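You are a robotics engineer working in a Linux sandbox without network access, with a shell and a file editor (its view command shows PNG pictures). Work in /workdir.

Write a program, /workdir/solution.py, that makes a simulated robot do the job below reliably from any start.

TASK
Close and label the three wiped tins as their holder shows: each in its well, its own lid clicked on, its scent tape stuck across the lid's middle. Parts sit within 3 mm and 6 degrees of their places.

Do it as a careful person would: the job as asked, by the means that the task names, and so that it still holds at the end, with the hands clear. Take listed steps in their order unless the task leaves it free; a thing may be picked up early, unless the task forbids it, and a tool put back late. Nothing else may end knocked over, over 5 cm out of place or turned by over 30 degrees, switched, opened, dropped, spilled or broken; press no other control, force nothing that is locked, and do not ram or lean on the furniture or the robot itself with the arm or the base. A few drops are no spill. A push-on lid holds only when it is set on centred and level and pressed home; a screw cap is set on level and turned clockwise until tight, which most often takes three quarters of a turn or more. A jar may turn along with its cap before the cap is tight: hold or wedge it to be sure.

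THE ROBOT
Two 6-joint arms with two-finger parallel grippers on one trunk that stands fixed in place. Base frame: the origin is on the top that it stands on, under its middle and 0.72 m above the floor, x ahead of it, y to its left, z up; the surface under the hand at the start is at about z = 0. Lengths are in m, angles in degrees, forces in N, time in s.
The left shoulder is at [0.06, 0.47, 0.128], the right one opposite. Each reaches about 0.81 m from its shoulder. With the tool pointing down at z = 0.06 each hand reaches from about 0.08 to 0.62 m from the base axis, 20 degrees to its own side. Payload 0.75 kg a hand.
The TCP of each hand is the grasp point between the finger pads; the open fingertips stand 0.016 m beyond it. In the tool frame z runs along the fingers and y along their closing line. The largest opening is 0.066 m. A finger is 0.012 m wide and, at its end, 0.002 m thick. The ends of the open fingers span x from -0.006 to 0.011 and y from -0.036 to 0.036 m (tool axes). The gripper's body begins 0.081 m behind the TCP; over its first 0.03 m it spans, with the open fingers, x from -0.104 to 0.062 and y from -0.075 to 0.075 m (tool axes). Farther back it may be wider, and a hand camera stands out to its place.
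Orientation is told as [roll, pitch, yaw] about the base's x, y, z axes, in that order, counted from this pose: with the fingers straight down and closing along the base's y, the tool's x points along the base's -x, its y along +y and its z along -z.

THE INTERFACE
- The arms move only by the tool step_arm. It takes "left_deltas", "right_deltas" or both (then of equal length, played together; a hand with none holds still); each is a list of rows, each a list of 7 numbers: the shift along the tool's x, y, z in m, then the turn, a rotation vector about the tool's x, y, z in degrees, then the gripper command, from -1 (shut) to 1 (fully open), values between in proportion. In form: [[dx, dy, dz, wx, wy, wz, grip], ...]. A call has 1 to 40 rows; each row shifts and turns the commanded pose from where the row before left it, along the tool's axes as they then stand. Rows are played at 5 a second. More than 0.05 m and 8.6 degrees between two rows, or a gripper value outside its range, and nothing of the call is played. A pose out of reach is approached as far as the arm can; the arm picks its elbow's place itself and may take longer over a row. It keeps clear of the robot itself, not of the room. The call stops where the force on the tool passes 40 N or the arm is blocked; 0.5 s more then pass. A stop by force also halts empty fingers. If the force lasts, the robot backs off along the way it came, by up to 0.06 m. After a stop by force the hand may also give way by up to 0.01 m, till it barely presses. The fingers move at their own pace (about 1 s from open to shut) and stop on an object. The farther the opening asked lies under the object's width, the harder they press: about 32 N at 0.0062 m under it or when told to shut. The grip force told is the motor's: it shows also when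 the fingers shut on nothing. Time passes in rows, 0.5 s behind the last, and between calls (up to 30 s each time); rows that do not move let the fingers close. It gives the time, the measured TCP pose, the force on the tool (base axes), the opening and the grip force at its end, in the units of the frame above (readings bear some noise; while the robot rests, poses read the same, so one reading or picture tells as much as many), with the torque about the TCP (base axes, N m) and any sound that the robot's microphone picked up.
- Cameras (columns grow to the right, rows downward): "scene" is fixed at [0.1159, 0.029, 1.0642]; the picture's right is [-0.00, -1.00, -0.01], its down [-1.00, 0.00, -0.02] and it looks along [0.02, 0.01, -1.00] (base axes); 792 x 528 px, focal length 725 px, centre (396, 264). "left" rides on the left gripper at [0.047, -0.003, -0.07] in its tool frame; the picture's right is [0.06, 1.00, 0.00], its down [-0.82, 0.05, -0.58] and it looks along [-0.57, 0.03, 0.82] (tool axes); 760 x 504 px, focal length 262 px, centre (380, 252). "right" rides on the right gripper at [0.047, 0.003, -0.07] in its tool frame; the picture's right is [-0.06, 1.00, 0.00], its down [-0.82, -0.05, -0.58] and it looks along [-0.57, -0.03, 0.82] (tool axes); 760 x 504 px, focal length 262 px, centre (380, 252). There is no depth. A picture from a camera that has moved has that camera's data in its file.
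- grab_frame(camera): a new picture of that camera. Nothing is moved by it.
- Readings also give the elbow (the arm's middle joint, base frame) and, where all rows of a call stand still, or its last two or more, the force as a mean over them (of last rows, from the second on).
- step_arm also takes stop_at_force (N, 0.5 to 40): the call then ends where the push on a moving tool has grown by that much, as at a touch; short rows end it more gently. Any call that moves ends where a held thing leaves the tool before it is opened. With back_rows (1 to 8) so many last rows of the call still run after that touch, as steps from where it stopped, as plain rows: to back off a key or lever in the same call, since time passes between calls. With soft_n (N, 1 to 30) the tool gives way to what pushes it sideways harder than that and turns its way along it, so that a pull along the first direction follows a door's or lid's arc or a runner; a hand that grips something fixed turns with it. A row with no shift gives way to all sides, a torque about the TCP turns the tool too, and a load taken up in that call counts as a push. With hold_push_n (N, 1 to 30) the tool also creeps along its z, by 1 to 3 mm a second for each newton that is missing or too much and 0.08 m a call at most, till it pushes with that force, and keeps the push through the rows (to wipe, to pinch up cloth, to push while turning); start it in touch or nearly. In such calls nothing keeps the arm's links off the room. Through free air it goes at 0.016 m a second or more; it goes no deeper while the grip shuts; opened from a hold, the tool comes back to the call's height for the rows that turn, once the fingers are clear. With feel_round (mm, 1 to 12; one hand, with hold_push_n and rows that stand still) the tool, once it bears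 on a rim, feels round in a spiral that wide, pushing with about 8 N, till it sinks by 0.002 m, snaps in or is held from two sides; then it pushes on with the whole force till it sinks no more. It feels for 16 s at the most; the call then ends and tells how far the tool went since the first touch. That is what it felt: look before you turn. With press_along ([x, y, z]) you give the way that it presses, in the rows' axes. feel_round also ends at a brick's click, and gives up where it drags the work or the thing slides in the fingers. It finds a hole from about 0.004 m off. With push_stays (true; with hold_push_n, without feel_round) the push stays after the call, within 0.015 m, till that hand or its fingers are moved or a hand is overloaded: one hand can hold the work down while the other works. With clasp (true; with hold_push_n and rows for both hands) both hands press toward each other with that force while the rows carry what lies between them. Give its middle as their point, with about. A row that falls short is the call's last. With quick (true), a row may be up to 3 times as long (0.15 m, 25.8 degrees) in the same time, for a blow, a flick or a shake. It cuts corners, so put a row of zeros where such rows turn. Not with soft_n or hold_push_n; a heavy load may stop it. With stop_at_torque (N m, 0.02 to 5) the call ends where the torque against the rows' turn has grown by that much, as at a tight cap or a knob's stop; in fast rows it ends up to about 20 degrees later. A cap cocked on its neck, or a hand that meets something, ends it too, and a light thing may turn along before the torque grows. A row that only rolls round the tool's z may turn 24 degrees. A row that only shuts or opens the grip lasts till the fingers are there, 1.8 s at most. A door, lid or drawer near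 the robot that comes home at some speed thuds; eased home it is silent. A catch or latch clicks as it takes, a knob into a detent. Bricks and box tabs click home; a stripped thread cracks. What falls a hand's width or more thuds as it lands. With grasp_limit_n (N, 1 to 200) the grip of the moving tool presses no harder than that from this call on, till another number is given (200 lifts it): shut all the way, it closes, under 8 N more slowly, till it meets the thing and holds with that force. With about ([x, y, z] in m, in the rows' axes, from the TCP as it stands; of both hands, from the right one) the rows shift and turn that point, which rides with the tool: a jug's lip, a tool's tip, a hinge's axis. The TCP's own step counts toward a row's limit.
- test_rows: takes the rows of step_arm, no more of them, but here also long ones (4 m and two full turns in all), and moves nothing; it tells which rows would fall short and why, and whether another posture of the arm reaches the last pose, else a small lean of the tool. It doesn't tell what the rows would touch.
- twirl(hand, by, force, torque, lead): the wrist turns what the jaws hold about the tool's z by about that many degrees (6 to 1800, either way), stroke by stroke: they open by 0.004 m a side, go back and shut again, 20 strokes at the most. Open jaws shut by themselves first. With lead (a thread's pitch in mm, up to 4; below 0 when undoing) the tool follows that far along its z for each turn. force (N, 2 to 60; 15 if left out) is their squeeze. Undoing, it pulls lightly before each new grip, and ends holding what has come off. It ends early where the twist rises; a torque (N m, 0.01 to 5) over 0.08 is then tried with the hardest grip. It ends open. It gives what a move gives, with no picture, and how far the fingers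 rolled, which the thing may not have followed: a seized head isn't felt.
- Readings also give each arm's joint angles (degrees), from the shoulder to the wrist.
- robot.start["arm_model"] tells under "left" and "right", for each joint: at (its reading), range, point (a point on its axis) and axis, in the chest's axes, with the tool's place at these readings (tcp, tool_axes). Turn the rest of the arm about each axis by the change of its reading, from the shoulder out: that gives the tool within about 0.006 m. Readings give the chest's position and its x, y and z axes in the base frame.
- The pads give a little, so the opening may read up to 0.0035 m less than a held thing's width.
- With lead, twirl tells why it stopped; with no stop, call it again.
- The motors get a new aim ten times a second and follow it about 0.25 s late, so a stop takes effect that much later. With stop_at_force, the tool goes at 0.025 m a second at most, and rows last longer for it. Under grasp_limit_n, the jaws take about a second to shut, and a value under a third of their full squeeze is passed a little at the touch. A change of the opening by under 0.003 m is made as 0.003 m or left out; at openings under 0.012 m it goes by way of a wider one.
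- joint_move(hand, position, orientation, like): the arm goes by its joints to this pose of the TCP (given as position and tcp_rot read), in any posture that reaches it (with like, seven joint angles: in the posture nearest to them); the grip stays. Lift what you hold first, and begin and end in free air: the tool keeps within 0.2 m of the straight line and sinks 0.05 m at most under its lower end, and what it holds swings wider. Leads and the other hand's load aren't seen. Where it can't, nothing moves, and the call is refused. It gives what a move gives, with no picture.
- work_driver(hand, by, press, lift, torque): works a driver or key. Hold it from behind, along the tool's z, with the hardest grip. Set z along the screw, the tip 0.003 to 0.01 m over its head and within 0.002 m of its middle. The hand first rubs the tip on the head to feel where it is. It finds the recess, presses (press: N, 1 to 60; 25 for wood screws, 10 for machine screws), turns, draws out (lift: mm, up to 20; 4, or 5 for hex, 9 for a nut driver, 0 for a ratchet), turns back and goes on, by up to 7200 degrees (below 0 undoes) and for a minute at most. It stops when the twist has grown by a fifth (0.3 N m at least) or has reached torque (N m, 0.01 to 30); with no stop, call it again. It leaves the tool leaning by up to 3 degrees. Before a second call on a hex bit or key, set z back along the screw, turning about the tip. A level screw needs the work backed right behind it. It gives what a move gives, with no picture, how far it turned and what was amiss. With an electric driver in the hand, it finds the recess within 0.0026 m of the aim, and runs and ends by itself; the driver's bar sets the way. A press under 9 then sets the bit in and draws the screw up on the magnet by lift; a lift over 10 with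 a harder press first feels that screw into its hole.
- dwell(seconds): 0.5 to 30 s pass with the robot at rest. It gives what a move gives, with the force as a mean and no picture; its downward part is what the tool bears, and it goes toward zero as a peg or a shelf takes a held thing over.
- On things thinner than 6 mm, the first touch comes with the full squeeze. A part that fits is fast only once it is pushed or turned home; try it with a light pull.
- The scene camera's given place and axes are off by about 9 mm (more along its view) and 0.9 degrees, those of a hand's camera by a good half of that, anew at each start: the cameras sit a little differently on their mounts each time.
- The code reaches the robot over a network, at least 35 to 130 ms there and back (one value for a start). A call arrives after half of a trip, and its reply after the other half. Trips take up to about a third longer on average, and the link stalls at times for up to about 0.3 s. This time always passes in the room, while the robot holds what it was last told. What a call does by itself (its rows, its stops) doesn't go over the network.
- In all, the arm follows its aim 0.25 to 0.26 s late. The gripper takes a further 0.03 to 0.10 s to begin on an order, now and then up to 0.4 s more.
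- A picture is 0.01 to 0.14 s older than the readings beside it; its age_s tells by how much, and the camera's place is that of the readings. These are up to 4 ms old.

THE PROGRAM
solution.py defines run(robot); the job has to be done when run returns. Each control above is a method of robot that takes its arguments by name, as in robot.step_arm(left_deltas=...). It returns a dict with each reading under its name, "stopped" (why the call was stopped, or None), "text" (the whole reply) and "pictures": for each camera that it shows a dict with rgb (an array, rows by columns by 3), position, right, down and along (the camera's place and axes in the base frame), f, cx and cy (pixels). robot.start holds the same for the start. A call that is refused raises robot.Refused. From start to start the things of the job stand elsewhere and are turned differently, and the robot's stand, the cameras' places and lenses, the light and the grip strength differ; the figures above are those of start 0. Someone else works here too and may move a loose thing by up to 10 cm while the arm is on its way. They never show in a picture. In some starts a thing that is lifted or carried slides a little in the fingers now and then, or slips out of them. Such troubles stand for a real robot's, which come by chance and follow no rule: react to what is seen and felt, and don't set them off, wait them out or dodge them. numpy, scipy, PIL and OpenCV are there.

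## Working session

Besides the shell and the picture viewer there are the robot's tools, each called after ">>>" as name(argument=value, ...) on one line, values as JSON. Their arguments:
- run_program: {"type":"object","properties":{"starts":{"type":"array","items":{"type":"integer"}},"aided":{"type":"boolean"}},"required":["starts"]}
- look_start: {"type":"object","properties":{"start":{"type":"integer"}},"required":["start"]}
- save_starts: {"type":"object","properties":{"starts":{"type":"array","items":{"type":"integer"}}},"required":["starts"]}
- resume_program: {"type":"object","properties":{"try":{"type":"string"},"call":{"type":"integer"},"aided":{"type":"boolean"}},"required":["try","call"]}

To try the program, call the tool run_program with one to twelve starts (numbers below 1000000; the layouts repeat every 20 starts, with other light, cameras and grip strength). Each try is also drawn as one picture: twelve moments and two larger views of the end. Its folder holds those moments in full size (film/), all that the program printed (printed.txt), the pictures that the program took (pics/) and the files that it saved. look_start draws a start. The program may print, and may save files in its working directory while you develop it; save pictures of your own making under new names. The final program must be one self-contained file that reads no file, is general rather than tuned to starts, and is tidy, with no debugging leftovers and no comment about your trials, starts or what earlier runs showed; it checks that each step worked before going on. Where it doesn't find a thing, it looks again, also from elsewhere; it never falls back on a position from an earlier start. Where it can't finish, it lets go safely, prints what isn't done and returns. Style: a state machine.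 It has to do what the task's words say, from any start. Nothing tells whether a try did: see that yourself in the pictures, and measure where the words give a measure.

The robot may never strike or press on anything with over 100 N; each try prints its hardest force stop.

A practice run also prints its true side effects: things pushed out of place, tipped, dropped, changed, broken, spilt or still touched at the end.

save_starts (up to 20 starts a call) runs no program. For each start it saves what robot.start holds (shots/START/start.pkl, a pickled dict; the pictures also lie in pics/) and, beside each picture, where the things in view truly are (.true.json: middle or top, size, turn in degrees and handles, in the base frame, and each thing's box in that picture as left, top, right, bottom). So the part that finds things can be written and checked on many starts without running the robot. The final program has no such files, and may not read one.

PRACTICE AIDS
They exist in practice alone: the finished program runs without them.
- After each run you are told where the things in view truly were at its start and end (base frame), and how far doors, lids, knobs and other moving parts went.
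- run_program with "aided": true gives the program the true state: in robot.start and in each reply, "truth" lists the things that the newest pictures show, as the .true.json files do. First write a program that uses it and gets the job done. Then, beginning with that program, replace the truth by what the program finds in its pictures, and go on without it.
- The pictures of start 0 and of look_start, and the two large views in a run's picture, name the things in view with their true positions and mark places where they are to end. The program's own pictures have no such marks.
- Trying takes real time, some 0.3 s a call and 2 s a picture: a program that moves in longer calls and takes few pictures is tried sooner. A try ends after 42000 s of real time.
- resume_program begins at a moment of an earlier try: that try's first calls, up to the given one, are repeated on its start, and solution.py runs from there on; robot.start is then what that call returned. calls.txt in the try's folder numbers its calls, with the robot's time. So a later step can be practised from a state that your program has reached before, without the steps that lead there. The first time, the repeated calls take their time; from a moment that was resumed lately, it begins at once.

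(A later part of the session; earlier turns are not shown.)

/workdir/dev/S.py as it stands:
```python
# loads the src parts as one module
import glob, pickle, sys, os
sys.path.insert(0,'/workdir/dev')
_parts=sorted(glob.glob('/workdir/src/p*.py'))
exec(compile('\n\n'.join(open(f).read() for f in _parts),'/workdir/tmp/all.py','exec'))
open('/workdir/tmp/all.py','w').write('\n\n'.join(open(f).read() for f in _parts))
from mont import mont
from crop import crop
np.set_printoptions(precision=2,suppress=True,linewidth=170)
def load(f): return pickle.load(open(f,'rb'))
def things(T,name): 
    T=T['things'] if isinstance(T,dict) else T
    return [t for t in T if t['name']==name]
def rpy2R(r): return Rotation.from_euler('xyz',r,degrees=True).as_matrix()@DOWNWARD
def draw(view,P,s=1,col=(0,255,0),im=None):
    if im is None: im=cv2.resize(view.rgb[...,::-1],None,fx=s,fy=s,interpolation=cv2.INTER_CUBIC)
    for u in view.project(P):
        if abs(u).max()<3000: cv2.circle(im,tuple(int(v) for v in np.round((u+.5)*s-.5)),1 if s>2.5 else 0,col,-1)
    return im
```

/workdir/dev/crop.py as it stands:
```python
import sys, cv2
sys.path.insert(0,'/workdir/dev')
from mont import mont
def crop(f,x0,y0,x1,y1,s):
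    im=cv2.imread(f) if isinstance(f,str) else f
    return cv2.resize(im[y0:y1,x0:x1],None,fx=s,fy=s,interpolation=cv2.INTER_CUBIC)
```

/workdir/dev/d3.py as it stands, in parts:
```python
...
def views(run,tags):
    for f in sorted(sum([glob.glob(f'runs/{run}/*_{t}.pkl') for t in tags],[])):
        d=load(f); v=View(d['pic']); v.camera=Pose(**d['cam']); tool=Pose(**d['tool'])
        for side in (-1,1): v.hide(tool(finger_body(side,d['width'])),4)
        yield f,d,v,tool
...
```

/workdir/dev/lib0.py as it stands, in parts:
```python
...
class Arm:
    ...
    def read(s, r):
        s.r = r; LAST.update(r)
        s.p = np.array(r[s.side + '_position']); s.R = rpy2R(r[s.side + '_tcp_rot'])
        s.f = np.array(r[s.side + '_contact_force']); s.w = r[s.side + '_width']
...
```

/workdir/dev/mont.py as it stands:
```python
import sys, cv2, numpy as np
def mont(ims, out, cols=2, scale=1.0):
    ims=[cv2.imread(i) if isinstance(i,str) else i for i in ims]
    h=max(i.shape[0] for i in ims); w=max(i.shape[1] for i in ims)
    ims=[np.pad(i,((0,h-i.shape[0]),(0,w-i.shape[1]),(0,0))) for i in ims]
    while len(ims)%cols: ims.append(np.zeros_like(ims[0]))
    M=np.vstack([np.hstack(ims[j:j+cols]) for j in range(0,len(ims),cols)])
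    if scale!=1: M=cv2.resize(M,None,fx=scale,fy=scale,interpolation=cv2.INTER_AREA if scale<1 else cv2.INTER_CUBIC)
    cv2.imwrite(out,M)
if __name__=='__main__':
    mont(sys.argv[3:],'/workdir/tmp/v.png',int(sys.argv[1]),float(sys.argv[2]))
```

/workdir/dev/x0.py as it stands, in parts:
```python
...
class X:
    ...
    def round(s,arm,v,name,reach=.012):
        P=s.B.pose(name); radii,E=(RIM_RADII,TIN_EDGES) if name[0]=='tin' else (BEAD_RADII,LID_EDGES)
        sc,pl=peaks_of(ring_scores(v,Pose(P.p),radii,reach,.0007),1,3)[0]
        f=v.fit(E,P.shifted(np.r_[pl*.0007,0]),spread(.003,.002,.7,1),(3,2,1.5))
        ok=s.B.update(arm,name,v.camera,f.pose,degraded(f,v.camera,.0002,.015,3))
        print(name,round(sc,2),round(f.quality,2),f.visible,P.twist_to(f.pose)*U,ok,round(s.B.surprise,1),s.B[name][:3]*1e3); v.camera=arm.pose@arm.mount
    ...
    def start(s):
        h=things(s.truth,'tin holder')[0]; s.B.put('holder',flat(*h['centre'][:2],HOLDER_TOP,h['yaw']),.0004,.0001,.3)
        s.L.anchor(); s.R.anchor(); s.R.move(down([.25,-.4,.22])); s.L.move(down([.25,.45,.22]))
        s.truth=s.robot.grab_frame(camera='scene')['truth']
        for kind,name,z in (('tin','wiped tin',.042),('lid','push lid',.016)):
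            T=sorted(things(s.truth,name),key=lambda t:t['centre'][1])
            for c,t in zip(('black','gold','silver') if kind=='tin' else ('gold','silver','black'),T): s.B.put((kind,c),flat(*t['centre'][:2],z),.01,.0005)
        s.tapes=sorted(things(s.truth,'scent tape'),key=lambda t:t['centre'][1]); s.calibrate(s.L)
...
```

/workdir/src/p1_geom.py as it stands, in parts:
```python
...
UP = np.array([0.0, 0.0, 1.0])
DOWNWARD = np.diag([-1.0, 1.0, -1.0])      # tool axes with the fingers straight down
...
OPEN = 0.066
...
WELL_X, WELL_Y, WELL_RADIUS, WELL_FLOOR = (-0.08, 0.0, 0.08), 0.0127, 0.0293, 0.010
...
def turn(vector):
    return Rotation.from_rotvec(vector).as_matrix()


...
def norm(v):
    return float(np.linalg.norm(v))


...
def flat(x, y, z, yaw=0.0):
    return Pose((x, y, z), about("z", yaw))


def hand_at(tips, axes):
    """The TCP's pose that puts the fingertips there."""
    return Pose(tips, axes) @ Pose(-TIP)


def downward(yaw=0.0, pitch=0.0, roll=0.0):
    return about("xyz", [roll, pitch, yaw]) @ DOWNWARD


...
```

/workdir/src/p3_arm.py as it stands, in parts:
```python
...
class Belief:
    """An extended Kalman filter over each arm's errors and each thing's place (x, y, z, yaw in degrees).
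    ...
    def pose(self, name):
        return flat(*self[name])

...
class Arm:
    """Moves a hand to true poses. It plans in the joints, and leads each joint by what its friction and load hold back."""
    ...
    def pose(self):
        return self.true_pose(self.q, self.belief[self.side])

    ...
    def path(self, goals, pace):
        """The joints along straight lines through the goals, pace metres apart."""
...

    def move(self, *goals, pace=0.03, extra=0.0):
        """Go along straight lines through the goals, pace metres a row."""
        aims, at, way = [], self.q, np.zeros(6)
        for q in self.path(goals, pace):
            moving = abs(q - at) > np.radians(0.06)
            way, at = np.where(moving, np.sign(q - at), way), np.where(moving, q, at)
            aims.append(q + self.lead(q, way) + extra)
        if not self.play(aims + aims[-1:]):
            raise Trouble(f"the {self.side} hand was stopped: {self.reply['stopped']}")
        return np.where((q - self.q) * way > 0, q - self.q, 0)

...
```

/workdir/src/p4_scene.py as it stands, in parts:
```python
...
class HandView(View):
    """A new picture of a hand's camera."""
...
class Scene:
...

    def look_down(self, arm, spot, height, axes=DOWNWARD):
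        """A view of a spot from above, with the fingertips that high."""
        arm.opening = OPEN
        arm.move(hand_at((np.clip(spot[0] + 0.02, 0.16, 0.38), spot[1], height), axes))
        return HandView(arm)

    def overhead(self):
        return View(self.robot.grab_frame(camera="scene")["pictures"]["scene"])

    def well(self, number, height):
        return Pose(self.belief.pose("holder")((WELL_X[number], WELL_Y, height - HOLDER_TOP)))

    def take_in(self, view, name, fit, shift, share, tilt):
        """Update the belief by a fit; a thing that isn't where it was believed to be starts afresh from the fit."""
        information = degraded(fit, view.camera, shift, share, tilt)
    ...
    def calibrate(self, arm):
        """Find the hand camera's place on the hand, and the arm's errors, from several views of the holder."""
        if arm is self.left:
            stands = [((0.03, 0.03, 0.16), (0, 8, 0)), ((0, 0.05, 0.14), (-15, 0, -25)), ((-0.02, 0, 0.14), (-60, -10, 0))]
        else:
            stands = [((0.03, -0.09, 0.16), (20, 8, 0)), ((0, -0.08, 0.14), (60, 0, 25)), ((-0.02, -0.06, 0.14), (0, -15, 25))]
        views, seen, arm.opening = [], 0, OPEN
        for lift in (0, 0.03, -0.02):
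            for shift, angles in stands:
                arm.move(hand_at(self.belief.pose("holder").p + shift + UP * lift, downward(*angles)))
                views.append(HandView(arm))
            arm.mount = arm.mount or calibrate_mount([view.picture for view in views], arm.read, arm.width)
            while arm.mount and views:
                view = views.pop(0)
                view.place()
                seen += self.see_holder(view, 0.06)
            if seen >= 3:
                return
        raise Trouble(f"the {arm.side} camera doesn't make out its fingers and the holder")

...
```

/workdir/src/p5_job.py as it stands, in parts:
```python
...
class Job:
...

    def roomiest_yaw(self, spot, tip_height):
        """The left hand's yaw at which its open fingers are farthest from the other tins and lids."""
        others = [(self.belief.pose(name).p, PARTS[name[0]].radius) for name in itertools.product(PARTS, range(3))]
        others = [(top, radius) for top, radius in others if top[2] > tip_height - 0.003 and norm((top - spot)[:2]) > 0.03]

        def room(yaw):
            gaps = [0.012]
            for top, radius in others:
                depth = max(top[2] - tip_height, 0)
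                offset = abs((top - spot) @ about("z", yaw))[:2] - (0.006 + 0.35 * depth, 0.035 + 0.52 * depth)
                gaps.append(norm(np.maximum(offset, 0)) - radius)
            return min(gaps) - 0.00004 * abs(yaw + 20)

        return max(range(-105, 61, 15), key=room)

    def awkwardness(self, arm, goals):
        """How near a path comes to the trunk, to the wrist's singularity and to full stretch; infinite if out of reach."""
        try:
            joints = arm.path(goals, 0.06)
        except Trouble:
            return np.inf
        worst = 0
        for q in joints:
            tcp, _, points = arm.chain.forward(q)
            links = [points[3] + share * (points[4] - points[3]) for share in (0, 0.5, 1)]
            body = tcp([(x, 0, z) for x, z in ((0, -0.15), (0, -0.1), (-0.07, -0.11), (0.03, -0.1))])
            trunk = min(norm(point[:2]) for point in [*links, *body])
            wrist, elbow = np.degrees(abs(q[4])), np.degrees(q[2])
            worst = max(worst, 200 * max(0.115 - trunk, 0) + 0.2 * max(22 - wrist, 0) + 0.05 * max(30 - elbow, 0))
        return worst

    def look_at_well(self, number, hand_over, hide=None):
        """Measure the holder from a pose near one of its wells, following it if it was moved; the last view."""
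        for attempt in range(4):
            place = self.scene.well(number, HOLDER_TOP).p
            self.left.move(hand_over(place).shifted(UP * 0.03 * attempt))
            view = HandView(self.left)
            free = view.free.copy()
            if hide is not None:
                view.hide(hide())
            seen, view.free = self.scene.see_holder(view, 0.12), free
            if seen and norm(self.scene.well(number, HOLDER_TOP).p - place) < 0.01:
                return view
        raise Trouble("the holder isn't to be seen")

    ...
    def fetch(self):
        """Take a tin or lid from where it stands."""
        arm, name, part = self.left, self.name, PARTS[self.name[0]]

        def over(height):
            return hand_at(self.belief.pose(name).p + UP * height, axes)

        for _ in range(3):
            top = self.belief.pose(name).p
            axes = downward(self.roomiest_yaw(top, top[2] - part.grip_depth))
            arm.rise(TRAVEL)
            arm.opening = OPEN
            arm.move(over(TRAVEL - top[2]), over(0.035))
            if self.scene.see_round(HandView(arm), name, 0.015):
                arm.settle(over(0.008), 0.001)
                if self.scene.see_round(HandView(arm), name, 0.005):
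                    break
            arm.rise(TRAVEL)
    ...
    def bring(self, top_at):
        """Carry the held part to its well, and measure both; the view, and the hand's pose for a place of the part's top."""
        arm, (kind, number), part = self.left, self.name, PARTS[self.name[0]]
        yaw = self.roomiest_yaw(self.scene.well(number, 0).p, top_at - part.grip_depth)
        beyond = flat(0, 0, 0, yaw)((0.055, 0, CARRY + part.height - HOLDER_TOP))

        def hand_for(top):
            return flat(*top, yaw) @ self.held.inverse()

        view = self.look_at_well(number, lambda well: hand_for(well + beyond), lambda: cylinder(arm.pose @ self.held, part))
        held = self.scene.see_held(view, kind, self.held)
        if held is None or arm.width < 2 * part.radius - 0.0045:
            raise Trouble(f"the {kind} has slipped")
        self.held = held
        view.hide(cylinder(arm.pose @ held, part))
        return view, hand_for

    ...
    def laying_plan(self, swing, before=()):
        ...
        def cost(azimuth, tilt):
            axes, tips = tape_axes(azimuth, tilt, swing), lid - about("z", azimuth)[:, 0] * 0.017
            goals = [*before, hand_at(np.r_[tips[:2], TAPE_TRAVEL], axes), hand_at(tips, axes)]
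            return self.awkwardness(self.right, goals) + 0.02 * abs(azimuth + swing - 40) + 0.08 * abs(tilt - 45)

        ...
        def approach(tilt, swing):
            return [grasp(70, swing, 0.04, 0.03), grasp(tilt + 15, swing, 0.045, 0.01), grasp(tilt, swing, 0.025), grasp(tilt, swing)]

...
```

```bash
        tilt, self.swing = min(ways, key=lambda way: self.awkwardness(arm, approach(*way)) + 0.04 * way[0] + 0.02 * way[1])
        arm.opening = 0.03
        arm.move(*approach(tilt, self.swing)[:2])
        if not self.scene.see_tape(HandView(arm), name, (8, 5, 3, 2)):
            raise Trouble("the tape isn't where it was")
        arm.move(grasp(tilt, self.swing, 0.025))
        if not self.scene.see_tape(HandView(arm), name, (4, 3, 2)):
            raise Trouble("the tape isn't where it was")
        arm.opening = 0.024
        arm.settle(grasp(tilt, self.swing, 0.02), 0.001)
        arm.move(grasp(tilt, self.swing), pace=0.005)
        arm.settle(grasp(tilt, self.swing))
        arm.grip(0)
        pinched = 0.008 * np.cos(np.radians(tilt))
        self.held = Pose(TIP, about("y", -self.swing) @ tape_axes(0, 0, 0).T @ about("y", 5)) @ Pose((TAPE_LENGTH / 2 - pinched, 0, 0))
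        arm.move(arm.pose.shifted(UP * (TAPE_TRAVEL - BLOCK_TOP)), pace=0.006)
        if HandView(arm).fit(TAPE_EDGES, self.belief.pose(name), spread(0.004, 0.001, 0.5, 4), (8, 5, 3, 2)).quality > 0.7:
            raise Trouble("the tape stayed on the block")
        return self.lay

    def lay(self):
        """Hold the tape over the lid, steer it by the left camera, touch its far end down and lower the rest."""
        left, right, name, lid = self.left, self.right, self.name, ("lid", self.name[1])
        view = self.look_at_well(name[1], lambda well: hand_at(well + (0.02, 0, 0.08), downward(-20)))
        if not self.see_in_well(view, lid, LID_TOP):
            raise Trouble("the closed tin isn't in its well")
        _, self.azimuth, tilt = self.laying_plan(self.swing)
        along, across = about("z", self.azimuth).T[:2]
        slope = about("z", self.azimuth) @ about("y", tilt + 5)
        left.move(hand_at(self.belief.pose(lid).p + along * 0.03 + UP * 0.055, pin_axes(self.azimuth)))
        self.scene.see_round(HandView(left), lid, 0.004)

        def hover(height):
            far_end = self.belief.pose(lid)((0, 0, height)) + along * TAPE_LENGTH / 2
            return Pose(far_end, slope) @ Pose((-TAPE_LENGTH / 2, 0, 0)) @ self.held.inverse()

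        right.move(hover(0.045).shifted(-along * 0.03), hover(0.02).shifted(-along * 0.01), hover(0.012))
        for attempt in range(5):
            view = HandView(left)
            tape = self.scene.track_tape(view, name, right.pose @ self.held, np.r_[0.001, 0.001, 0.0015, np.radians([2, 3, 2])])
            if tape is None:
                raise Trouble("the tape isn't in the fingers")
            self.held = right.pose.inverse() @ tape
            miss = right.pose.twist_to(hover(0.008))
            if attempt and norm(miss[:2]) < 0.0008 and norm(miss[3:]) < 0.06:
                break
            right.settle(hover(0.008))
        start, free = hover(0), TAPE_LENGTH / 2 - self.held.inverse()(TIP)[0]
        top = start(TIP)[2] - LID_TOP
        heights = np.linspace(top - 0.002, 0.005, 8)
        backs = np.sqrt(free ** 2 - heights ** 2) - np.sqrt(free ** 2 - top ** 2) - 0.0018
        right.move(start, *(start.shifted(UP * (height - top) - along * max(back, 0)) for height, back in zip(heights, backs)), pace=0.003)
        return self.rub

    def rub(self):
        """Pin the tape with the left fingers, draw the right ones off it, and press it down all along."""
        left, right, name, lid = self.left, self.right, self.name, ("lid", self.name[1])
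        along, axes, middle = about("z", self.azimuth)[:, 0], pin_axes(self.azimuth), self.belief.pose(lid).p

        def finger(offset, height):
            return hand_at(middle + along * offset + UP * height, axes)

        left.grip(0)
        left.move(finger(0.006, 0.008), pace=0.01)
        left.settle(finger(0.006, 0.006), 0.001)
        left.move(finger(0.006, -0.004), pace=0.003)
        right.opening = 0.013
        opened = right.pose @ Pose((0, 0.006 * np.sign(right.pose.R[2, 1]), 0))
        right.move(opened, pace=0.002)
        right.move(opened.shifted(-along * 0.025), pace=0.002)
        self.held = None
        right.move(right.pose.shifted(UP * 0.05 - along * 0.02))
        left.move(finger(0.006, 0.01), pace=0.006)
        for offset in (-0.004, -0.012, -0.02, 0.013, 0.02):
            left.move(finger(offset, 0.008), pace=0.01)
            left.move(finger(offset, -0.003), finger(offset, 0.008), pace=0.004)
        left.opening = OPEN
        left.move(finger(0.01, 0.04))
        view = HandView(left)
        tape = self.scene.track_tape(view, name, flat(*middle, self.azimuth), spread(0.001, 0.0005, 0.5, 2))
        if tape is None:
            raise Trouble("the tape isn't on the lid")
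        self.done.add(name)
        off = norm((tape.p - middle)[:2])
        if off > 0.003:
            print(f"rub: the tape of well {name[1] + 1} lies {1000 * off:.1f} mm off the lid's middle")
        return self.choose

    def recover(self):
        """Put back what the left hand still holds, and get both hands clear."""
        left, right = self.left, self.right
        if self.held and self.name[0] in PARTS:
            part = PARTS[self.name[0]]
            if left.width > 2 * part.radius - 0.0045:
                left.rise(CARRY + part.height - part.grip_depth)
                left.move(Pose((*self.source.p[:2], left.pose.p[2]), self.source.R), self.source.shifted(UP * 0.01))
                left.move(self.source, pace=0.005)
            else:
                self.belief.put(self.name, Pose((*left.pose.p[:2], part.height)), 0.03, 0.02)
        self.held = None
        left.grip(OPEN)
        left.rise(TRAVEL)
        right.rise(TAPE_TRAVEL)
        if self.name is None:
            return self.survey if self.failures[None] < 3 else self.finish
        return self.choose

    def finish(self):
        self.park(self.right)
        self.park(self.left)
        return self.report

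    def report(self):
        for number in range(3):
            for step in STEPS:
                if (step, number) not in self.done:
                    print(f"Not done: the tin for well {number + 1} {UNDONE[step]}.")
        return None


def run(robot):
    Job(robot).run()
E
cat > dev/dbg.py <<'E'
# ---- debugging wrapper (dev only)
import pickle, sys
np.set_printoptions(precision=1,suppress=True,linewidth=200)
U=np.array([1e3,1e3,1e3,57.3,57.3,57.3])
class D: n=0; truth=None; log=None; job=None; seen={}; calls=0; t=0
def log(*a): print(f'[{D.calls} {D.t:.0f}s]',*a,file=D.log,flush=True)
def _things(name):
    T=D.truth or []; T=T['things'] if isinstance(T,dict) else T
    return [t for t in T if t['name']==name]
LABEL={'tin':'wiped tin','lid':'push lid','tape':'scent tape','holder':'tin holder'}
def near(kind,p):
    T=_things(LABEL[kind])
    if not T: return ''
    t=min(T,key=lambda t:norm((np.array(t['centre'])-p)[:2])); return f"T{np.array(t['centre'])*1e3} z{t['foot_top_z']} tilt{t['tilt']} yaw{t['yaw']}"
class Spy:
    def __init__(s,r): s.r=r; s.start=r.start; s.Refused=r.Refused
    def __getattr__(s,k):
        def f(**kw):
            r=getattr(s.r,k)(**kw); D.calls+=1; D.t=r.get('t',D.t)
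            if k=='grab_frame': D.truth=r.get('truth')
            ex=[l for l in r['text'].split('\n') if 'heard' in l]
            if r.get('stopped') or ex: log('!!',k,r.get('stopped'),ex)
            return r
        return f
def wrap(cls,name,show):
    f=getattr(cls,name)
    def g(s,*a,**k):
        r=f(s,*a,**k); show(s,r,*a,**k); return r
    g.__name__=name; setattr(cls,name,g)
def dumpview(v,r,arm):
    fr=sys._getframe(2); names=[]
    while fr:
        if type(fr.f_locals.get('self')).__name__ in ('Job','Scene') and fr.f_code.co_name not in ('run','look_down','g'): names.append(fr.f_code.co_name)
        fr=fr.f_back
    tag='_'.join(names[::-1][:2]); J=D.job
    pic=dict(v.picture); pic['rgb']=cv2.imencode('.png',np.ascontiguousarray(pic['rgb']))[1]
    pickle.dump(dict(pic=pic,cam=vars(v.camera),tool=vars(arm.pose),width=arm.width,truth=D.truth,q=arm.q,side=arm.side,mount=arm.mount and vars(arm.mount),name=J.name,held=J.held and vars(J.held),other=vars(J.right.pose),belief={k:J.belief[k] for k in J.belief.index}),open(f'{D.n:03d}_{tag}.pkl','wb')); log('view',D.n,tag); D.n+=1
wrap(HandView,'__init__',dumpview)
_fit=View.fit
def fit(s,*a,**k): s.last=_fit(s,*a,**k); D.last=s.last; return s.last
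View.fit=fit
wrap(Belief,'update',lambda s,r,v,name,seen,info: log('  upd',name,r,'surprise %.1f'%s.surprise,s[name][:3]*1e3,near(name if name=='holder' else name[0],s[name][:3])))
wrap(Scene,'see_holder',lambda s,r,*a: log('  holder',r,'q %.2f'%D.last.quality,D.last.visible))
wrap(Scene,'see_round',lambda s,r,v,name,reach: log('  round',name,bool(r),'q %.2f'%D.last.quality,D.last.visible,D.last.pose.p*1e3))
wrap(Scene,'see_tape',lambda s,r,v,name,reach: log('  tape',name,bool(r),'q %.2f'%D.last.quality,'word %.2f'%word_likeness(s.words[name[1]],word_at(v,D.last.pose,.0225,.0075))))
wrap(Scene,'see_held',lambda s,r,v,kind,held: log('  held',r and held.twist_to(r)*U,'q %.2f'%D.last.quality,r and ((v.arm.pose@r).p*1e3),near(kind,v.arm.pose.p)))
wrap(Scene,'track_tape',lambda s,r,v,name,guess,sigma: log('  track',r and np.r_[guess.inverse()(r.p)*1e3,rotvec(guess.R.T@r.R)*57.3],'q %.2f'%D.last.quality,r and (r.p*1e3,round(r.tilt),round(r.yaw)),near('tape',guess.p),'lid',s.belief['lid',name[1]][:3]*1e3,near('lid',guess.p)))
wrap(Scene,'rounds_in',lambda s,r,views,kind,*a: log('  rounds',kind,*[f'\n      {x:.2f} {p.p*1e3} {np.round(c*10)}' for x,p,c in r]))
wrap(Scene,'read_legend',lambda s,r: log('  dots',[np.round(s.colours['dot',i]*10) for i in range(3)]))
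wrap(Scene,'calibrate',lambda s,r,arm: log('  cal',arm.side,np.degrees(s.belief[arm.side][:6]),s.belief[arm.side][6:9]*1e3))
wrap(Job,'laying_plan',lambda s,r,*a: log('  plan',r,'swing',s.swing))
wrap(Arm,'grip',lambda s,r,o: log('  grip',s.side,o,s.width,s.reply[s.side+'_gripper_force'],s.pose(TIP)*1e3))
_play=Arm.play
def play(s,aims):
    r=_play(s,aims); fr=sys._getframe(1)
    if fr.f_code.co_name=='press': log('  press %.3f'%fr.f_locals['depth'],s.reply['left_contact_force'],s.pose(TIP)*1e3)
    return r
Arm.play=play
def state(name):
    f=getattr(Job,name)
    def g(s):
        if name!='choose': log('==',name,s.name); pickle.dump(snapshot(s),open(f'state_{D.calls:04d}_{name}.pkl','wb'))
        try: return f(s)
        except Trouble as e: log('TROUBLE',name,e); raise
    g.__name__=name; setattr(Job,name,g)
def snapshot(J):
    P=lambda d,skip: {k:(('pose',vars(v)) if isinstance(v,Pose) else v) for k,v in d.items() if k not in skip}
    return dict(job=P(vars(J),('robot','belief','left','right','scene')),belief=vars(J.belief),scene=P(vars(J.scene),('robot','belief','left','right')),left=P(vars(J.left),('robot','belief','chain','reply')),right=P(vars(J.right),('robot','belief','chain','reply')),model=J.robot.start['arm_model'],n=D.n,calls=D.calls)
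for _n in STATES if 'STATES' in globals() else ('survey','choose','fetch','seat','cap','press','peel','lay','rub','recover','finish'): state(_n)
def run(robot):
    D.log=open('log.txt','w'); R=globals().get('RESUME')
    if R: d=pickle.load(open(R,'rb')); robot.start['arm_model']=d['model']
    D.job=J=Job(Spy(robot))
    if R:
        for o,k in ((J,'job'),(J.belief,'belief'),(J.scene,'scene'),(J.left,'left'),(J.right,'right')): vars(o).update({a:(Pose(**b[1]) if isinstance(b,tuple) and b and b[0]=='pose' else b) for a,b in d[k].items()})
        D.n,D.calls=d['n'],d['calls']; J.survey=getattr(J,R.split('_')[-1][:-4])
    J.run(); log('end',sorted(J.done),dict(J.failures))
E
cat dev/build.sh; dev/build.sh dev/dbg.py && python3 -c "import solution" && wc -l solution.py
```

```text
#!/bin/sh
# build.sh [experiment files...]
cd /workdir
python3 - "$@" <<'PY'
import glob,sys
open('solution.py','w').write('\n\n'.join(open(f).read() for f in sorted(glob.glob('src/p*.py'))+sys.argv[1:]))
PY
python3 -m py_compile solution.py
1408 solution.py
```

>>> run_program(starts=[0], aided=true)

```text
start 0: the program ran to its end; ended at 22 s after 16 calls; force stops 0; side effects: none; picture: runs/015_start0/film.png
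truly, at the start (base frame, m): tin holder middle [0.263, 0.105, 0.011], turned -88.0 degrees; wiped tin middle [0.339, 0.393, 0.023], turned -86.0 degrees; scent tape middle [0.253, -0.18, 0.07], turned 5.0 degrees; wiped tin middle [0.344, 0.317, 0.023], turned -86.0 degrees; scent tape middle [0.249, -0.084, 0.07], turned -2.0 degrees; wiped tin middle [0.334, 0.469, 0.023], turned -86.0 degrees; scent tape middle [0.251, -0.132, 0.07], turned 3.0 degrees; push lid middle [0.264, 0.312, 0.01], turned -86.0 degrees; push lid middle [0.254, 0.464, 0.01], turned -86.0 degrees; push lid middle [0.259, 0.388, 0.01], turned -86.0 degrees; tape block middle [0.278, -0.131, 0.035], turned -88.0 degrees; paper tissue middle [0.415, -0.087, 0.0], its own corners [[0.343, -0.074, 0.0], [0.397, -0.158, 0.0], [0.487, -0.101, 0.0], [0.433, -0.017, 0.0]], 100% lying open; crumpled tissue middle [0.355, 0.224, 0.009], its own corners [[0.328, 0.26, 0.006], [0.334, 0.197, 0.0], [0.382, 0.194, 0.0], [0.376, 0.249, 0.001]], 61% lying open; scale light button middle [0.462, 0.033, 0.024], slid to -0.0 (shut 0.0, open 0.001); lighter middle [0.444, 0.268, 0.006], turned -60.0 degrees; scale tare button middle [0.46, 0.05, 0.024], slid to -0.0 (shut 0.0, open 0.001)
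truly, at the end (base frame, m): tin holder middle [0.263, 0.105, 0.011], turned -88.0 degrees; wiped tin middle [0.339, 0.393, 0.023], turned -86.0 degrees; scent tape middle [0.253, -0.18, 0.07], turned 5.0 degrees; wiped tin middle [0.344, 0.317, 0.023], turned -86.0 degrees; scent tape middle [0.249, -0.084, 0.07], turned -2.0 degrees; wiped tin middle [0.334, 0.469, 0.023], turned -86.0 degrees; scent tape middle [0.251, -0.132, 0.07], turned 3.0 degrees; push lid middle [0.264, 0.312, 0.01], turned -86.0 degrees; push lid middle [0.254, 0.464, 0.01], turned -86.0 degrees; push lid middle [0.259, 0.388, 0.01], turned -86.0 degrees; enamel tray middle [0.299, 0.39, 0.005], turned -86.0 degrees; fresh tissue middle [0.329, -0.4, 0.001], its own corners [[0.28, -0.345, 0.001], [0.27, -0.444, 0.0], [0.373, -0.455, 0.0], [0.382, -0.356, 0.0]], 100% lying open; spoon middle [0.34, -0.285, 0.009], turned 6.0 degrees; probe thermometer middle [0.501, 0.43, 0.009], turned 22.0 degrees; tin lid middle [0.495, -0.4, 0.049], turned -50.0 degrees; crumpled tissue middle [0.355, 0.224, 0.009], its own corners [[0.328, 0.26, 0.006], [0.334, 0.197, 0.0], [0.382, 0.194, 0.0], [0.376, 0.249, 0.001]], 61% lying open
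truly, parts that move: scale light button slides from 0 (shut) to 1 (open) mm: -0 at the start, -0 to -0 on the way, -0 at the end; scale tare button slides from 0 (shut) to 1 (open) mm: -0 at the start, -0 to -0 on the way, -0 at the end; lighter button slides from 0 (shut) to 4 (open) mm: -0 at the start, -0 to -0 on the way, -0 at the end
survey: the right hand can't reach [0.3 0.  0.2]
survey: the right hand can't reach [0.3 0.  0.2]
survey: the right hand can't reach [0.3 0.  0.2]
Not done: the tin for well 1 isn't in its well.
Not done: the tin for well 1 isn't closed.
Not done: the tin for well 1 isn't labelled.
Not done: the tin for well 2 isn't in its well.
Not done: the tin for well 2 isn't closed.
Not done: the tin for well 2 isn't labelled.
Not done: the tin for well 3 isn't in its well.
Not done: the tin for well 3 isn't closed.
Not done: the tin for well 3 isn't labelled.
```

```bash
cd /workdir && cat > dev/g1.py <<'E'
from S import *
import json
class Rb: pass
for i in range(20):
    st=load(f'shots/{i}/start.pkl'); T=json.load(open(glob.glob(f'shots/{i}/pics/*scene.true.json')[0])); h=things(T,'tin holder')[0]
    r=Rb(); r.start=st; B=Belief(); L=Arm(r,'left',B); H=flat(*h['centre'][:2],0,h['yaw']); out=[]
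    for x in WELL_X:
        w=H([x,WELL_Y,0]); o=[]
        for d in ((0,0,.03),(0,0,.08),(.052,-.019,.08)):
            try: o.append(int(np.degrees(L.path([hand_at(w+d,downward(-20))],.05)[-1][2])))
            except Trouble: o.append(None)
        out.append(o)
    print(i,h['centre'][:2],h['yaw'],out,L.chain.points[1].round(3))
E
python3 dev/g1.py
```

```text
0 [0.263, 0.105] -88.0 [[114, 109, 98], [97, 93, 80], [76, 71, 53]] [0.06 0.47 0.13]
1 [0.256, 0.071] -82.0 [[109, 105, 94], [90, 86, 72], [65, 59, 35]] [0.06 0.47 0.13]
2 [0.217, 0.053] -90.0 [[109, 104, 94], [90, 85, 73], [65, 59, 38]] [0.06 0.47 0.13]
3 [0.204, 0.037] -92.0 [[106, 102, 91], [87, 82, 69], [60, 54, 30]] [0.06 0.47 0.13]
4 [0.214, 0.055] -88.0 [[110, 105, 95], [91, 86, 74], [65, 60, 40]] [0.06 0.47 0.13]
5 [0.259, 0.157] -85.0 [[124, 119, 108], [109, 104, 93], [90, 86, 72]] [0.06 0.47 0.13]
6 [0.256, 0.119] -91.0 [[117, 112, 101], [101, 96, 84], [81, 76, 61]] [0.06 0.47 0.13]
7 [0.21, 0.055] -90.0 [[110, 105, 95], [91, 86, 74], [66, 61, 42]] [0.06 0.47 0.13]
8 [0.207, 0.065] -88.0 [[113, 108, 98], [94, 90, 78], [70, 65, 48]] [0.06 0.47 0.13]
9 [0.205, 0.083] -89.0 [[116, 112, 102], [99, 94, 83], [76, 71, 57]] [0.06 0.47 0.13]
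10 [0.256, 0.076] 176.0 [[75, 70, 51], [89, 85, 72], [99, 94, 85]] [0.06 0.47 0.13]
11 [0.212, 0.04] 7.0 [[95, 90, 81], [92, 87, 75], [84, 80, 64]] [0.06 0.47 0.13]
12 [0.21, 0.055] -90.0 [[110, 105, 95], [91, 86, 74], [66, 61, 42]] [0.06 0.47 0.13]
13 [0.205, 0.064] -93.0 [[112, 107, 97], [94, 89, 78], [70, 65, 49]] [0.06 0.47 0.13]
14 [0.21, 0.105] -90.0 [[120, 115, 105], [103, 99, 88], [83, 78, 65]] [0.06 0.47 0.13]
15 [0.262, 0.14] -90.0 [[120, 115, 104], [105, 100, 88], [86, 81, 67]] [0.06 0.47 0.13]
16 [0.259, 0.078] -85.0 [[110, 105, 94], [91, 87, 73], [67, 61, 40]] [0.06 0.47 0.13]
17 [0.214, 0.137] -92.0 [[125, 120, 110], [110, 105, 95], [91, 87, 75]] [0.06 0.47 0.13]
18 [0.265, 0.175] -92.0 [[124, 119, 108], [111, 107, 95], [95, 90, 77]] [0.06 0.47 0.13]
19 [0.262, 0.056] -87.0 [[105, 100, 88], [85, 80, 66], [58, 52, 15]] [0.06 0.47 0.13]
```

```bash
cd /workdir && python3 - <<'E'
s=open('src/p4_scene.py').read()
a=s.index("    def look_down"); b=s.index("    def overhead")
s=s[:a]+'''    def look_down(self, arm, spot, height, axes=DOWNWARD):
        """A view of a spot from above, with the fingertips that high; the hand leans as far as the reach calls for."""
        tips = np.array([np.clip(spot[0] + 0.02, 0.16, 0.38), spot[1], height])
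        outward = (tips - arm.chain.points[1]) * (1, 1, 0)
        outward /= norm(outward)
        for lean in np.radians(np.arange(0, 50, 8)):
            goal = hand_at(tips - outward * 0.1 * np.tan(lean), turn(np.cross(outward, UP) * lean) @ axes)
            if arm.awkwardness([goal]) < 0.2:
                break
        arm.opening = OPEN
        arm.move(goal)
        return HandView(arm)

'''+s[b:]
a=s.index("        if arm is self.left:\n            stands"); b=s.index("            arm.mount = arm.mount or")
s=s[:a]+'''        side, views, seen = 1 if arm is self.left else -1, [], 0
        stands = [((0.01, 0.04), (0, 8, 0)), ((-0.02, 0.06), (-60, 0, -15)), ((-0.04, 0.02), (0, -15, -10))]
        for height in (0.17, 0.2, 0.15):
            for (x, y), (yaw, pitch, roll) in stands:
                spot = self.belief.pose("holder").p + (x, side * y, 0)
                views.append(self.look_down(arm, spot, height, downward(side * yaw, pitch, side * roll)))
'''+s[b:]
open('src/p4_scene.py','w').write(s)

s=open('src/p5_job.py').read()
a=s.index("    def awkwardness"); b=s.index("    def look_at_well")
aw=s[a:b]; s=s[:a]+s[b:]
s=s.replace("self.awkwardness(self.right, goals)","self.right.awkwardness(goals)").replace("self.awkwardness(arm, approach(*way))","arm.awkwardness(approach(*way))")
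s=s.replace("def roomiest_yaw(self, spot, tip_height):","def roomiest_yaw(self, spot, tip_height, liked):").replace("abs(yaw + 20)","abs(yaw - liked)").replace("range(-105, 61, 15), key=room","range(liked - 90, liked + 76, 15), key=room")
s=s.replace("top[2] - part.grip_depth))","top[2] - part.grip_depth, -15))").replace("top_at - part.grip_depth)","top_at - part.grip_depth, 25)")
s=s.replace("hand_at(well + (0.02, 0, 0.08), downward(-20))","hand_at(well + (0.02, 0.01, 0.08), downward(25))")
open('src/p5_job.py','w').write(s)
aw=aw.replace("(self, arm, goals)","(self, goals)").replace("arm.","self.")
s=open('src/p3_arm.py').read()
s=s.replace("    def move(self",aw+"    def move(self")
open('src/p3_arm.py','w').write(s)
E
dev/build.sh dev/dbg.py
```

```text
(no output)
```

>>> run_program(starts=[0], aided=true)

```text
start 0: the program ran to its end; ended at 1033 s after 837 calls; force stops 2, the hardest at 47 N; side effects: none; picture: runs/016_start0/film.png
truly, at the start (base frame, m): tin holder middle [0.263, 0.105, 0.011], turned -88.0 degrees; wiped tin middle [0.339, 0.393, 0.023], turned -86.0 degrees; scent tape middle [0.253, -0.18, 0.07], turned 5.0 degrees; wiped tin middle [0.344, 0.317, 0.023], turned -86.0 degrees; scent tape middle [0.249, -0.084, 0.07], turned -2.0 degrees; wiped tin middle [0.334, 0.469, 0.023], turned -86.0 degrees; scent tape middle [0.251, -0.132, 0.07], turned 3.0 degrees; push lid middle [0.264, 0.312, 0.01], turned -86.0 degrees; push lid middle [0.254, 0.464, 0.01], turned -86.0 degrees; push lid middle [0.259, 0.388, 0.01], turned -86.0 degrees; tape block middle [0.278, -0.131, 0.035], turned -88.0 degrees; paper tissue middle [0.415, -0.087, 0.0], its own corners [[0.343, -0.074, 0.0], [0.397, -0.158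, 0.0], [0.487, -0.101, 0.0], [0.433, -0.017, 0.0]], 100% lying open; crumpled tissue middle [0.355, 0.224, 0.009], its own corners [[0.328, 0.26, 0.006], [0.334, 0.197, 0.0], [0.382, 0.194, 0.0], [0.376, 0.249, 0.001]], 61% lying open; scale light button middle [0.462, 0.033, 0.024], slid to -0.0 (shut 0.0, open 0.001); lighter middle [0.444, 0.268, 0.006], turned -60.0 degrees; scale tare button middle [0.46, 0.05, 0.024], slid to -0.0 (shut 0.0, open 0.001)
truly, at the end (base frame, m): tin holder middle [0.263, 0.105, 0.011], turned -88.0 degrees; wiped tin middle [0.272, 0.186, 0.029], turned -17.0 degrees; scent tape middle [0.207, -0.359, 0.0], turned 163.0 degrees; wiped tin middle [0.276, 0.106, 0.029], turned -22.0 degrees; scent tape middle [0.249, -0.084, 0.07], turned -2.0 degrees; wiped tin middle [0.279, 0.025, 0.029], turned -32.0 degrees; scent tape middle [0.298, -0.323, 0.0], turned 156.0 degrees; push lid middle [0.272, 0.186, 0.044], turned 68.0 degrees; push lid middle [0.276, 0.106, 0.044], turned 53.0 degrees; push lid middle [0.279, 0.025, 0.044], turned -46.0 degrees; enamel tray middle [0.299, 0.39, 0.005], turned -86.0 degrees; fresh tissue middle [0.329, -0.4, 0.001], its own corners [[0.28, -0.345, 0.001], [0.27, -0.444, 0.0], [0.373, -0.455, 0.0], [0.382, -0.356, 0.0]], 100% lying open; spoon middle [0.34, -0.285, 0.009], turned 6.0 degrees; tin lid middle [0.495, -0.4, 0.049], turned -50.0 degrees; probe thermometer middle [0.501, 0.43, 0.009], turned 22.0 degrees; crumpled tissue middle [0.355, 0.224, 0.009], its own corners [[0.328, 0.26, 0.006], [0.334, 0.197, 0.0], [0.382, 0.194, 0.0], [0.376, 0.249, 0.001]], 61% lying open
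truly, parts that move: scale light button slides from 0 (shut) to 1 (open) mm: -0 at the start, -0 to -0 on the way, -0 at the end; scale tare button slides from 0 (shut) to 1 (open) mm: -0 at the start, -0 to -0 on the way, -0 at the end; lighter button slides from 0 (shut) to 4 (open) mm: -0 at the start, -0 to -0 on the way, -0 at the end; scale power button slides from 0 (shut) to 1 (open) mm: -0 at the start, -0 to -0 on the way, -0 at the end; thermometer power button slides from 0 (shut) to 1 (open) mm: -0 at the start, -0 to -0 on the way, -0 at the end; thermometer hold button slides from 0 (shut) to 1 (open) mm: -0 at the start, -0 to -0 on the way, -0 at the end
cap: the lid doesn't sit on its tin
cap: the lid doesn't sit on its tin
press: the lid didn't snap
fetch: the lid isn't where it was just seen
fetch: the lid isn't where it was just seen
press: the lid didn't snap
lay: something keeps the right hand from [0.3 0.2 0.1]
peel: the tapes aren't to be found
peel: the tapes aren't to be found
peel: the tapes aren't to be found
peel: the tapes aren't to be found
peel: something keeps the right hand from [ 0.2 -0.1  0.1]
peel: the tapes aren't to be found
peel: the tapes aren't to be found
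peel: the tapes aren't to be found
peel: the tapes aren't to be found
lay: something keeps the right hand from [0.3 0.  0.1]
peel: the tapes aren't to be found
peel: the tapes aren't to be found
peel: the tapes aren't to be found
peel: the tapes aren't to be found
Not done: the tin for well 1 isn't labelled.
Not done: the tin for well 2 isn't labelled.
Not done: the tin for well 3 isn't labelled.
```

```bash
cd /workdir && grep -v "upd holder\|holder True\|view " runs/016_start0/log.txt | cut -c1-210 | head -150
```

```text
[0 0s] == survey None
[11 19s]   cal right [ 0.5 -0.   0.3 -0.8 -0.4 -2.8] [ 1.5  1.8 -0. ]
[18 33s]   cal left [ 2.1  0.1  0.2 -2.8 -4.6  3. ] [-3.8  2.   0.5]
[24 38s]   dots [array([50., 11.], dtype=float32), array([43., -0.], dtype=float32), array([54.,  0.], dtype=float32)]
[32 48s]   rounds tin 
      0.80 [355. 314.  42.] [36.  0.] 
      0.71 [348. 466.  42.] [48.  0.] 
      0.68 [264. 449.  38.] [45. -1.] 
      0.67 [272. 322.  38.] [50.  7.] 
      0.64 [271. 378.  38.] [53.  1.] 
      0.54 [351. 392.  42.] [46.  9.] 
      0.50 [278. 195.  38.] [43.  5.]
[32 48s]   rounds lid 
      0.78 [270. 387.  16.] [52.  1.] 
      0.78 [267. 464.  16.] [45. -1.] 
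      0.73 [274. 312.  16.] [50.  7.] 
      0.59 [285. 185.  16.] [43.  5.] 
      0.58 [356. 314.  12.] [37. -0.] 
      0.49 [347. 466.  12.] [49. -0.] 
      0.47 [454. 335.  16.] [50.  4.]
[32 48s] == fetch ('tin', 0)
[34 51s]   upd ('tin', 0) True surprise 0.3 [350.9 391.7  42. ] T[339. 393.  23.] z[0.004, 0.042] tilt0 yaw-86.0
[34 51s]   round ('tin', 0) True q 0.83 90 [350.2 390.2  42.1]
[37 53s]   upd ('tin', 0) True surprise 0.3 [350.9 391.7  42.1] T[339. 393.  23.] z[0.004, 0.042] tilt0 yaw-86.0
[37 53s]   round ('tin', 0) True q 0.83 90 [350.7 391.8  42.2]
[41 58s]   grip left 0.05 0.0545 19.7 [350.8 391.7  21.2]
[43 61s] == seat ('tin', 0)
[45 64s]   held [-0.3  0.1  0.3 -0.1 -1.1 -0. ] q 0.48 [332.9 209.5 101.1] T[322. 210.  81.] z[0.062, 0.1] tilt0 yaw-16.0
[54 75s]   grip left 0.066 0.0655 0.1 [281.8 184.4  28.2]
[57 78s]   upd ('tin', 0) True surprise 0.6 [282.4 185.2  48.1] T[272. 185.  29.] z[0.01, 0.048] tilt0 yaw-17.0
[57 78s]   round ('tin', 0) True q 0.75 90 [282.1 184.6  48.9]
[57 78s] == fetch ('tin', 1)
[61 82s]   upd ('tin', 1) True surprise 1.0 [355.6 315.9  42.4] T[344. 317.  23.] z[0.004, 0.042] tilt0 yaw-86.0
[61 82s]   round ('tin', 1) True q 0.88 90 [355.5 316.4  43.1]
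[64 84s]   upd ('tin', 1) True surprise 0.7 [355.5 315.9  42.5] T[344. 317.  23.] z[0.004, 0.042] tilt0 yaw-86.0
[64 84s]   round ('tin', 1) True q 0.85 90 [355.2 316.   42.8]
[68 90s]   grip left 0.05 0.0541 18.7 [355.2 316.3  21.7]
[70 92s] == seat ('tin', 1)
[72 95s]   held [ 0.   0.1  0.2 -0.1 -1.  -0. ] q 0.83 [326.1 141.6  98.6] T[316. 142.  79.] z[0.06, 0.098] tilt0 yaw-31.0
[82 108s]   grip left 0.066 0.0659 0.2 [284.2 104.3  26.9]
[85 110s]   upd ('tin', 1) True surprise 0.5 [284.7 105.3  48.1] T[275. 105.  29.] z[0.01, 0.048] tilt0 yaw-32.0
[85 110s]   round ('tin', 1) True q 0.80 90 [284.8 104.9  48.6]
[85 110s] == fetch ('tin', 2)
[89 116s]   upd ('tin', 2) True surprise 0.6 [348.  467.7  41.9] T[334. 469.  23.] z[0.004, 0.042] tilt0 yaw-86.0
[89 116s]   round ('tin', 2) True q 0.84 90 [347.9 467.9  41.7]
[95 121s]   upd ('tin', 2) True surprise 0.8 [347.9 467.6  41.8] T[334. 469.  23.] z[0.004, 0.042] tilt0 yaw-86.0
[95 121s]   round ('tin', 2) True q 0.76 90 [347.8 467.5  41.6]
[103 130s]   grip left 0.05 0.054 18.0 [348.8 466.   21.4]
[105 132s] == seat ('tin', 2)
[107 136s]   held [ 0.9  0.1 -0.2 -0.5 -0.6 -0. ] q 0.48 [328.1  59.7  98.8] T[320.  60.  79.] z[0.06, 0.098] tilt0 yaw-32.0
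[116 147s]   grip left 0.066 0.0659 0.0 [287.5  25.2  27.6]
[119 149s]   upd ('tin', 2) True surprise 0.9 [286.6  24.8  48. ] T[279.  24.  29.] z[0.01, 0.048] tilt0 yaw-33.0
[119 149s]   round ('tin', 2) True q 0.79 90 [286.7  24.2  48.6]
[119 149s] == fetch ('lid', 0)
[123 156s]   upd ('lid', 0) True surprise 0.6 [275.2 312.3  16.3] T[264. 312.  10.] z[0.004, 0.016] tilt0 yaw-86.0
[123 156s]   round ('lid', 0) True q 0.72 90 [275.3 312.4  16.9]
[126 158s]   upd ('lid', 0) True surprise 1.1 [275.1 312.4  16.4] T[264. 312.  10.] z[0.004, 0.016] tilt0 yaw-86.0
[126 158s]   round ('lid', 0) True q 0.74 90 [274.7 312.8  16.9]
[132 165s]   grip left 0.052000000000000005 0.0578 31.2 [275.3 312.7   7.4]
[134 167s] == cap ('lid', 0)
[136 171s]   holder False q 0.98 40
[138 172s]   holder False q 0.97 48
[140 173s]   held [ 0.5 -0.  -0.7 -0.2 -0.7 -0. ] q 0.20 [332.4 208.4 134.9] T[322. 209. 128.] z[0.122, 0.134] tilt0 yaw-17.0
[140 173s]   upd ('tin', 0) True surprise 0.4 [282.3 185.9  48. ] T[272. 185.  29.] z[0.01, 0.048] tilt0 yaw-17.0
[140 173s]   round ('tin', 0) True q 0.82 59 [282.4 185.9  48.7]
[147 182s]   grip left 0.066 0.0659 0.0 [284.2 183.5  43.4]
[150 184s]   round ('lid', 0) False q 0.31 90 [287.7 185.3  52.3]
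[150 184s] TROUBLE cap the lid doesn't sit on its tin
[150 184s] == recover ('lid', 0)
[151 186s]   grip left 0.066 0.0659 0.0 [285.1 182.   74.6]
[153 188s] == fetch ('lid', 0)
[155 191s]   round ('lid', 0) False q 0.28 90 [288.1 183.5  51. ]
[162 197s]   rounds lid 
      0.73 [270.3 380.9  28. ] [56.  0.] 
      0.70 [283.3 107.9  58. ] [37.  1.] 
      0.69 [283.3 183.9  58. ] [49.  7.] 
      0.60 [287.3  23.9  52. ] [48.  2.] 
      0.50 [268.3 340.9  52. ] [56.  0.] 
      0.42 [281.3  54.9  58. ] [46.  1.] 
      0.38 [502.3 315.9  58. ] [49. 10.]
[164 200s]   upd ('lid', 0) True surprise 0.4 [283.2 184.5  57.5] T[275. 183.  50.] z[0.037, 0.062] tilt13 yaw-18.0
[164 200s]   round ('lid', 0) True q 0.44 90 [283.3 184.6  57.2]
[167 202s]   upd ('lid', 0) True surprise 1.3 [283.2 184.5  57.1] T[275. 183.  50.] z[0.037, 0.062] tilt13 yaw-18.0
[167 202s]   round ('lid', 0) True q 0.37 90 [283.  184.6  56.6]
[179 215s]   grip left 0.052000000000000005 0.058 31.1 [283.4 184.6  48. ]
[180 216s] == cap ('lid', 0)
[182 218s]   holder False q 0.98 40
[184 220s]   holder False q 0.97 50
[186 221s]   held [ 0.3  0.4  0.6 -0.4  6.8  0. ] q 0.40 [332.  209.4 132.9] T[323. 209. 126.] z[0.114, 0.138] tilt13 yaw23.0
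[186 221s]   upd ('tin', 0) True surprise 0.9 [283.2 185.9  48. ] T[273. 185.  29.] z[0.01, 0.048] tilt0 yaw-18.0
[186 221s]   round ('tin', 0) True q 0.91 61 [283.5 185.9  48.9]
[196 233s]   grip left 0.066 0.0659 0.0 [285.9 183.9  49.4]
[199 235s]   upd ('lid', 0) False surprise 6.8 [283.2 185.9  51. ] T[279. 184.  52.] z[0.041, 0.064] tilt8 yaw25.0
[199 235s]   upd ('lid', 0) True surprise 0.0 [292.6 189.2  51.1] T[279. 184.  52.] z[0.041, 0.064] tilt8 yaw25.0
[199 235s]   round ('lid', 0) True q 0.37 90 [292.6 189.2  51.2]
[199 235s] TROUBLE cap the lid doesn't sit on its tin
[199 235s] == recover ('lid', 0)
[200 236s]   grip left 0.066 0.0659 0.1 [286.1 182.3  73.5]
[202 238s] == fetch ('lid', 0)
[204 241s]   upd ('lid', 0) False surprise 6.2 [292.6 189.2  51.1] T[279. 184.  52.] z[0.041, 0.064] tilt8 yaw25.0
[204 241s]   upd ('lid', 0) True surprise 0.9 [290.2 184.5  53.5] T[279. 184.  52.] z[0.041, 0.064] tilt8 yaw25.0
[204 241s]   round ('lid', 0) True q 0.51 90 [290.1 184.5  54.3]
[208 244s]   upd ('lid', 0) True surprise 1.1 [290.1 184.4  54. ] T[279. 184.  52.] z[0.041, 0.064] tilt8 yaw25.0
[208 244s]   round ('lid', 0) True q 0.45 90 [290.  184.1  54.5]
[217 254s]   grip left 0.052000000000000005 0.0583 31.1 [290.4 184.5  45.8]
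[219 256s] == cap ('lid', 0)
[221 258s]   holder False q 0.98 41
[223 260s]   holder False q 0.98 47
[225 261s]   held [ 1.   0.2 -3.2  0.2  4.2 -0. ] q 0.30 [330.9 208.5 136.4] T[320. 207. 132.] z[0.12, 0.143] tilt8 yaw65.0
[225 261s]   upd ('tin', 0) True surprise 1.1 [283.2 186.1  48. ] T[273. 185.  29.] z[0.01, 0.048] tilt0 yaw-18.0
[225 261s]   round ('tin', 0) True q 0.91 63 [283.6 186.2  48.8]
[232 270s]   grip left 0.066 0.0659 0.0 [286.5 185.4  36.6]
[235 272s]   upd ('lid', 0) True surprise 1.0 [282.9 185.5  51.2] T[273. 184.  45.] z[0.039, 0.051] tilt0 yaw68.0
[235 272s]   round ('lid', 0) True q 0.67 90 [282.6 184.9  51.7]
[235 272s] == press ('lid', 0)
[236 274s]   grip left 0 0.0 24.7 [286.  183.5  74.8]
[243 282s]   press 0.000 [-0.7, 0.4, 5.4] [285.  184.5  51.2]
[244 283s]   press 0.004 [0.6, 1.2, 14.0] [285.3 184.   51. ]
[245 284s] !! step_arm None ['heard: snap']
[245 284s]   press 0.008 [-1.8, 6.1, 21.9] [285.3 183.7  50.2]
[249 289s]   grip left 0.066 0.0659 0.0 [285.5 183.6  75. ]
[250 289s]   upd ('lid', 0) True surprise 0.7 [281.9 186.8  50.1] T[272. 186.  44.] z[0.038, 0.05] tilt0 yaw68.0
[250 289s]   round ('lid', 0) True q 0.69 90 [281.8 186.9  50.6]
[250 289s] == fetch ('lid', 1)
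[254 295s]   upd ('lid', 1) True surprise 0.9 [266.7 464.6  16.4] T[254. 464.  10.] z[0.004, 0.016] tilt0 yaw-86.0
[254 295s]   round ('lid', 1) True q 0.84 90 [266.4 464.8  17.5]
[257 297s]   upd ('lid', 1) True surprise 0.6 [266.6 464.6  16.6] T[254. 464.  10.] z[0.004, 0.016] tilt0 yaw-86.0
[257 297s]   round ('lid', 1) True q 0.85 90 [266.4 464.6  16.8]
[268 309s]   grip left 0.052000000000000005 0.0585 30.5 [268.  464.2   7.5]
[270 311s] == cap ('lid', 1)
[272 314s]   held [ 0.4 -0.  -0.2  0.  -0.7  0. ] q 0.28 [333.2 129.2  74.2] T[325. 129.  67.] z[0.061, 0.073] tilt0 yaw-31.0
[272 314s]   upd ('tin', 1) True surprise 0.8 [283.8 105.   47.9] T[276. 104.  29.] z[0.01, 0.048] tilt0 yaw-32.0
[272 314s]   round ('tin', 1) True q 0.59 49 [283.8 104.8  47.6]
[279 323s]   grip left 0.066 0.0659 0.0 [287.1 102.3  48.5]
[282 325s]   upd ('lid', 1) True surprise 1.9 [285.2 104.9  52.5] T[277. 103.  49.] z[0.036, 0.062] tilt10 yaw-29.0
[282 325s]   round ('lid', 1) True q 0.40 90 [285.9 104.9  52.6]
[282 325s] == press ('lid', 1)
[283 328s]   grip left 0 0.0 24.8 [288.  100.   74.7]
[288 333s]   press 0.000 [1.7, -0.9, 12.9] [285.1 101.   54.6]
[289 334s]   press 0.004 [0.2, -1.3, 15.9] [285.4  99.6  54.3]
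[290 335s]   press 0.008 [2.5, -1.3, 21.8] [285.5  99.1  54.2]
[291 336s]   press 0.012 [-1.2, 0.0, 21.5] [286.   97.7  53.6]
[292 337s]   press 0.016 [-1.2, 0.4, 21.7] [286.3  97.   53.5]
[293 338s]   press 0.020 [-2.5, 0.1, 25.8] [286.2  95.6  53.3]
[294 339s] !! step_arm stopped in row 2 (left hand): the force on the tool passed its limit at 47 N (the readings are from after the stop); the commanded pose is now the measured one []
[294 339s]   press 0.024 [0.3, -1.5, -0.2] [286.8  93.7  53. ]
[299 345s]   grip left 0.066 0.0659 0.1 [285.5 102.9  72.1]
[299 345s] TROUBLE press the lid didn't snap
[299 345s] == recover ('lid', 1)
[300 346s]   grip left 0.066 0.0659 0.0 [285.5 102.9  72.1]
```

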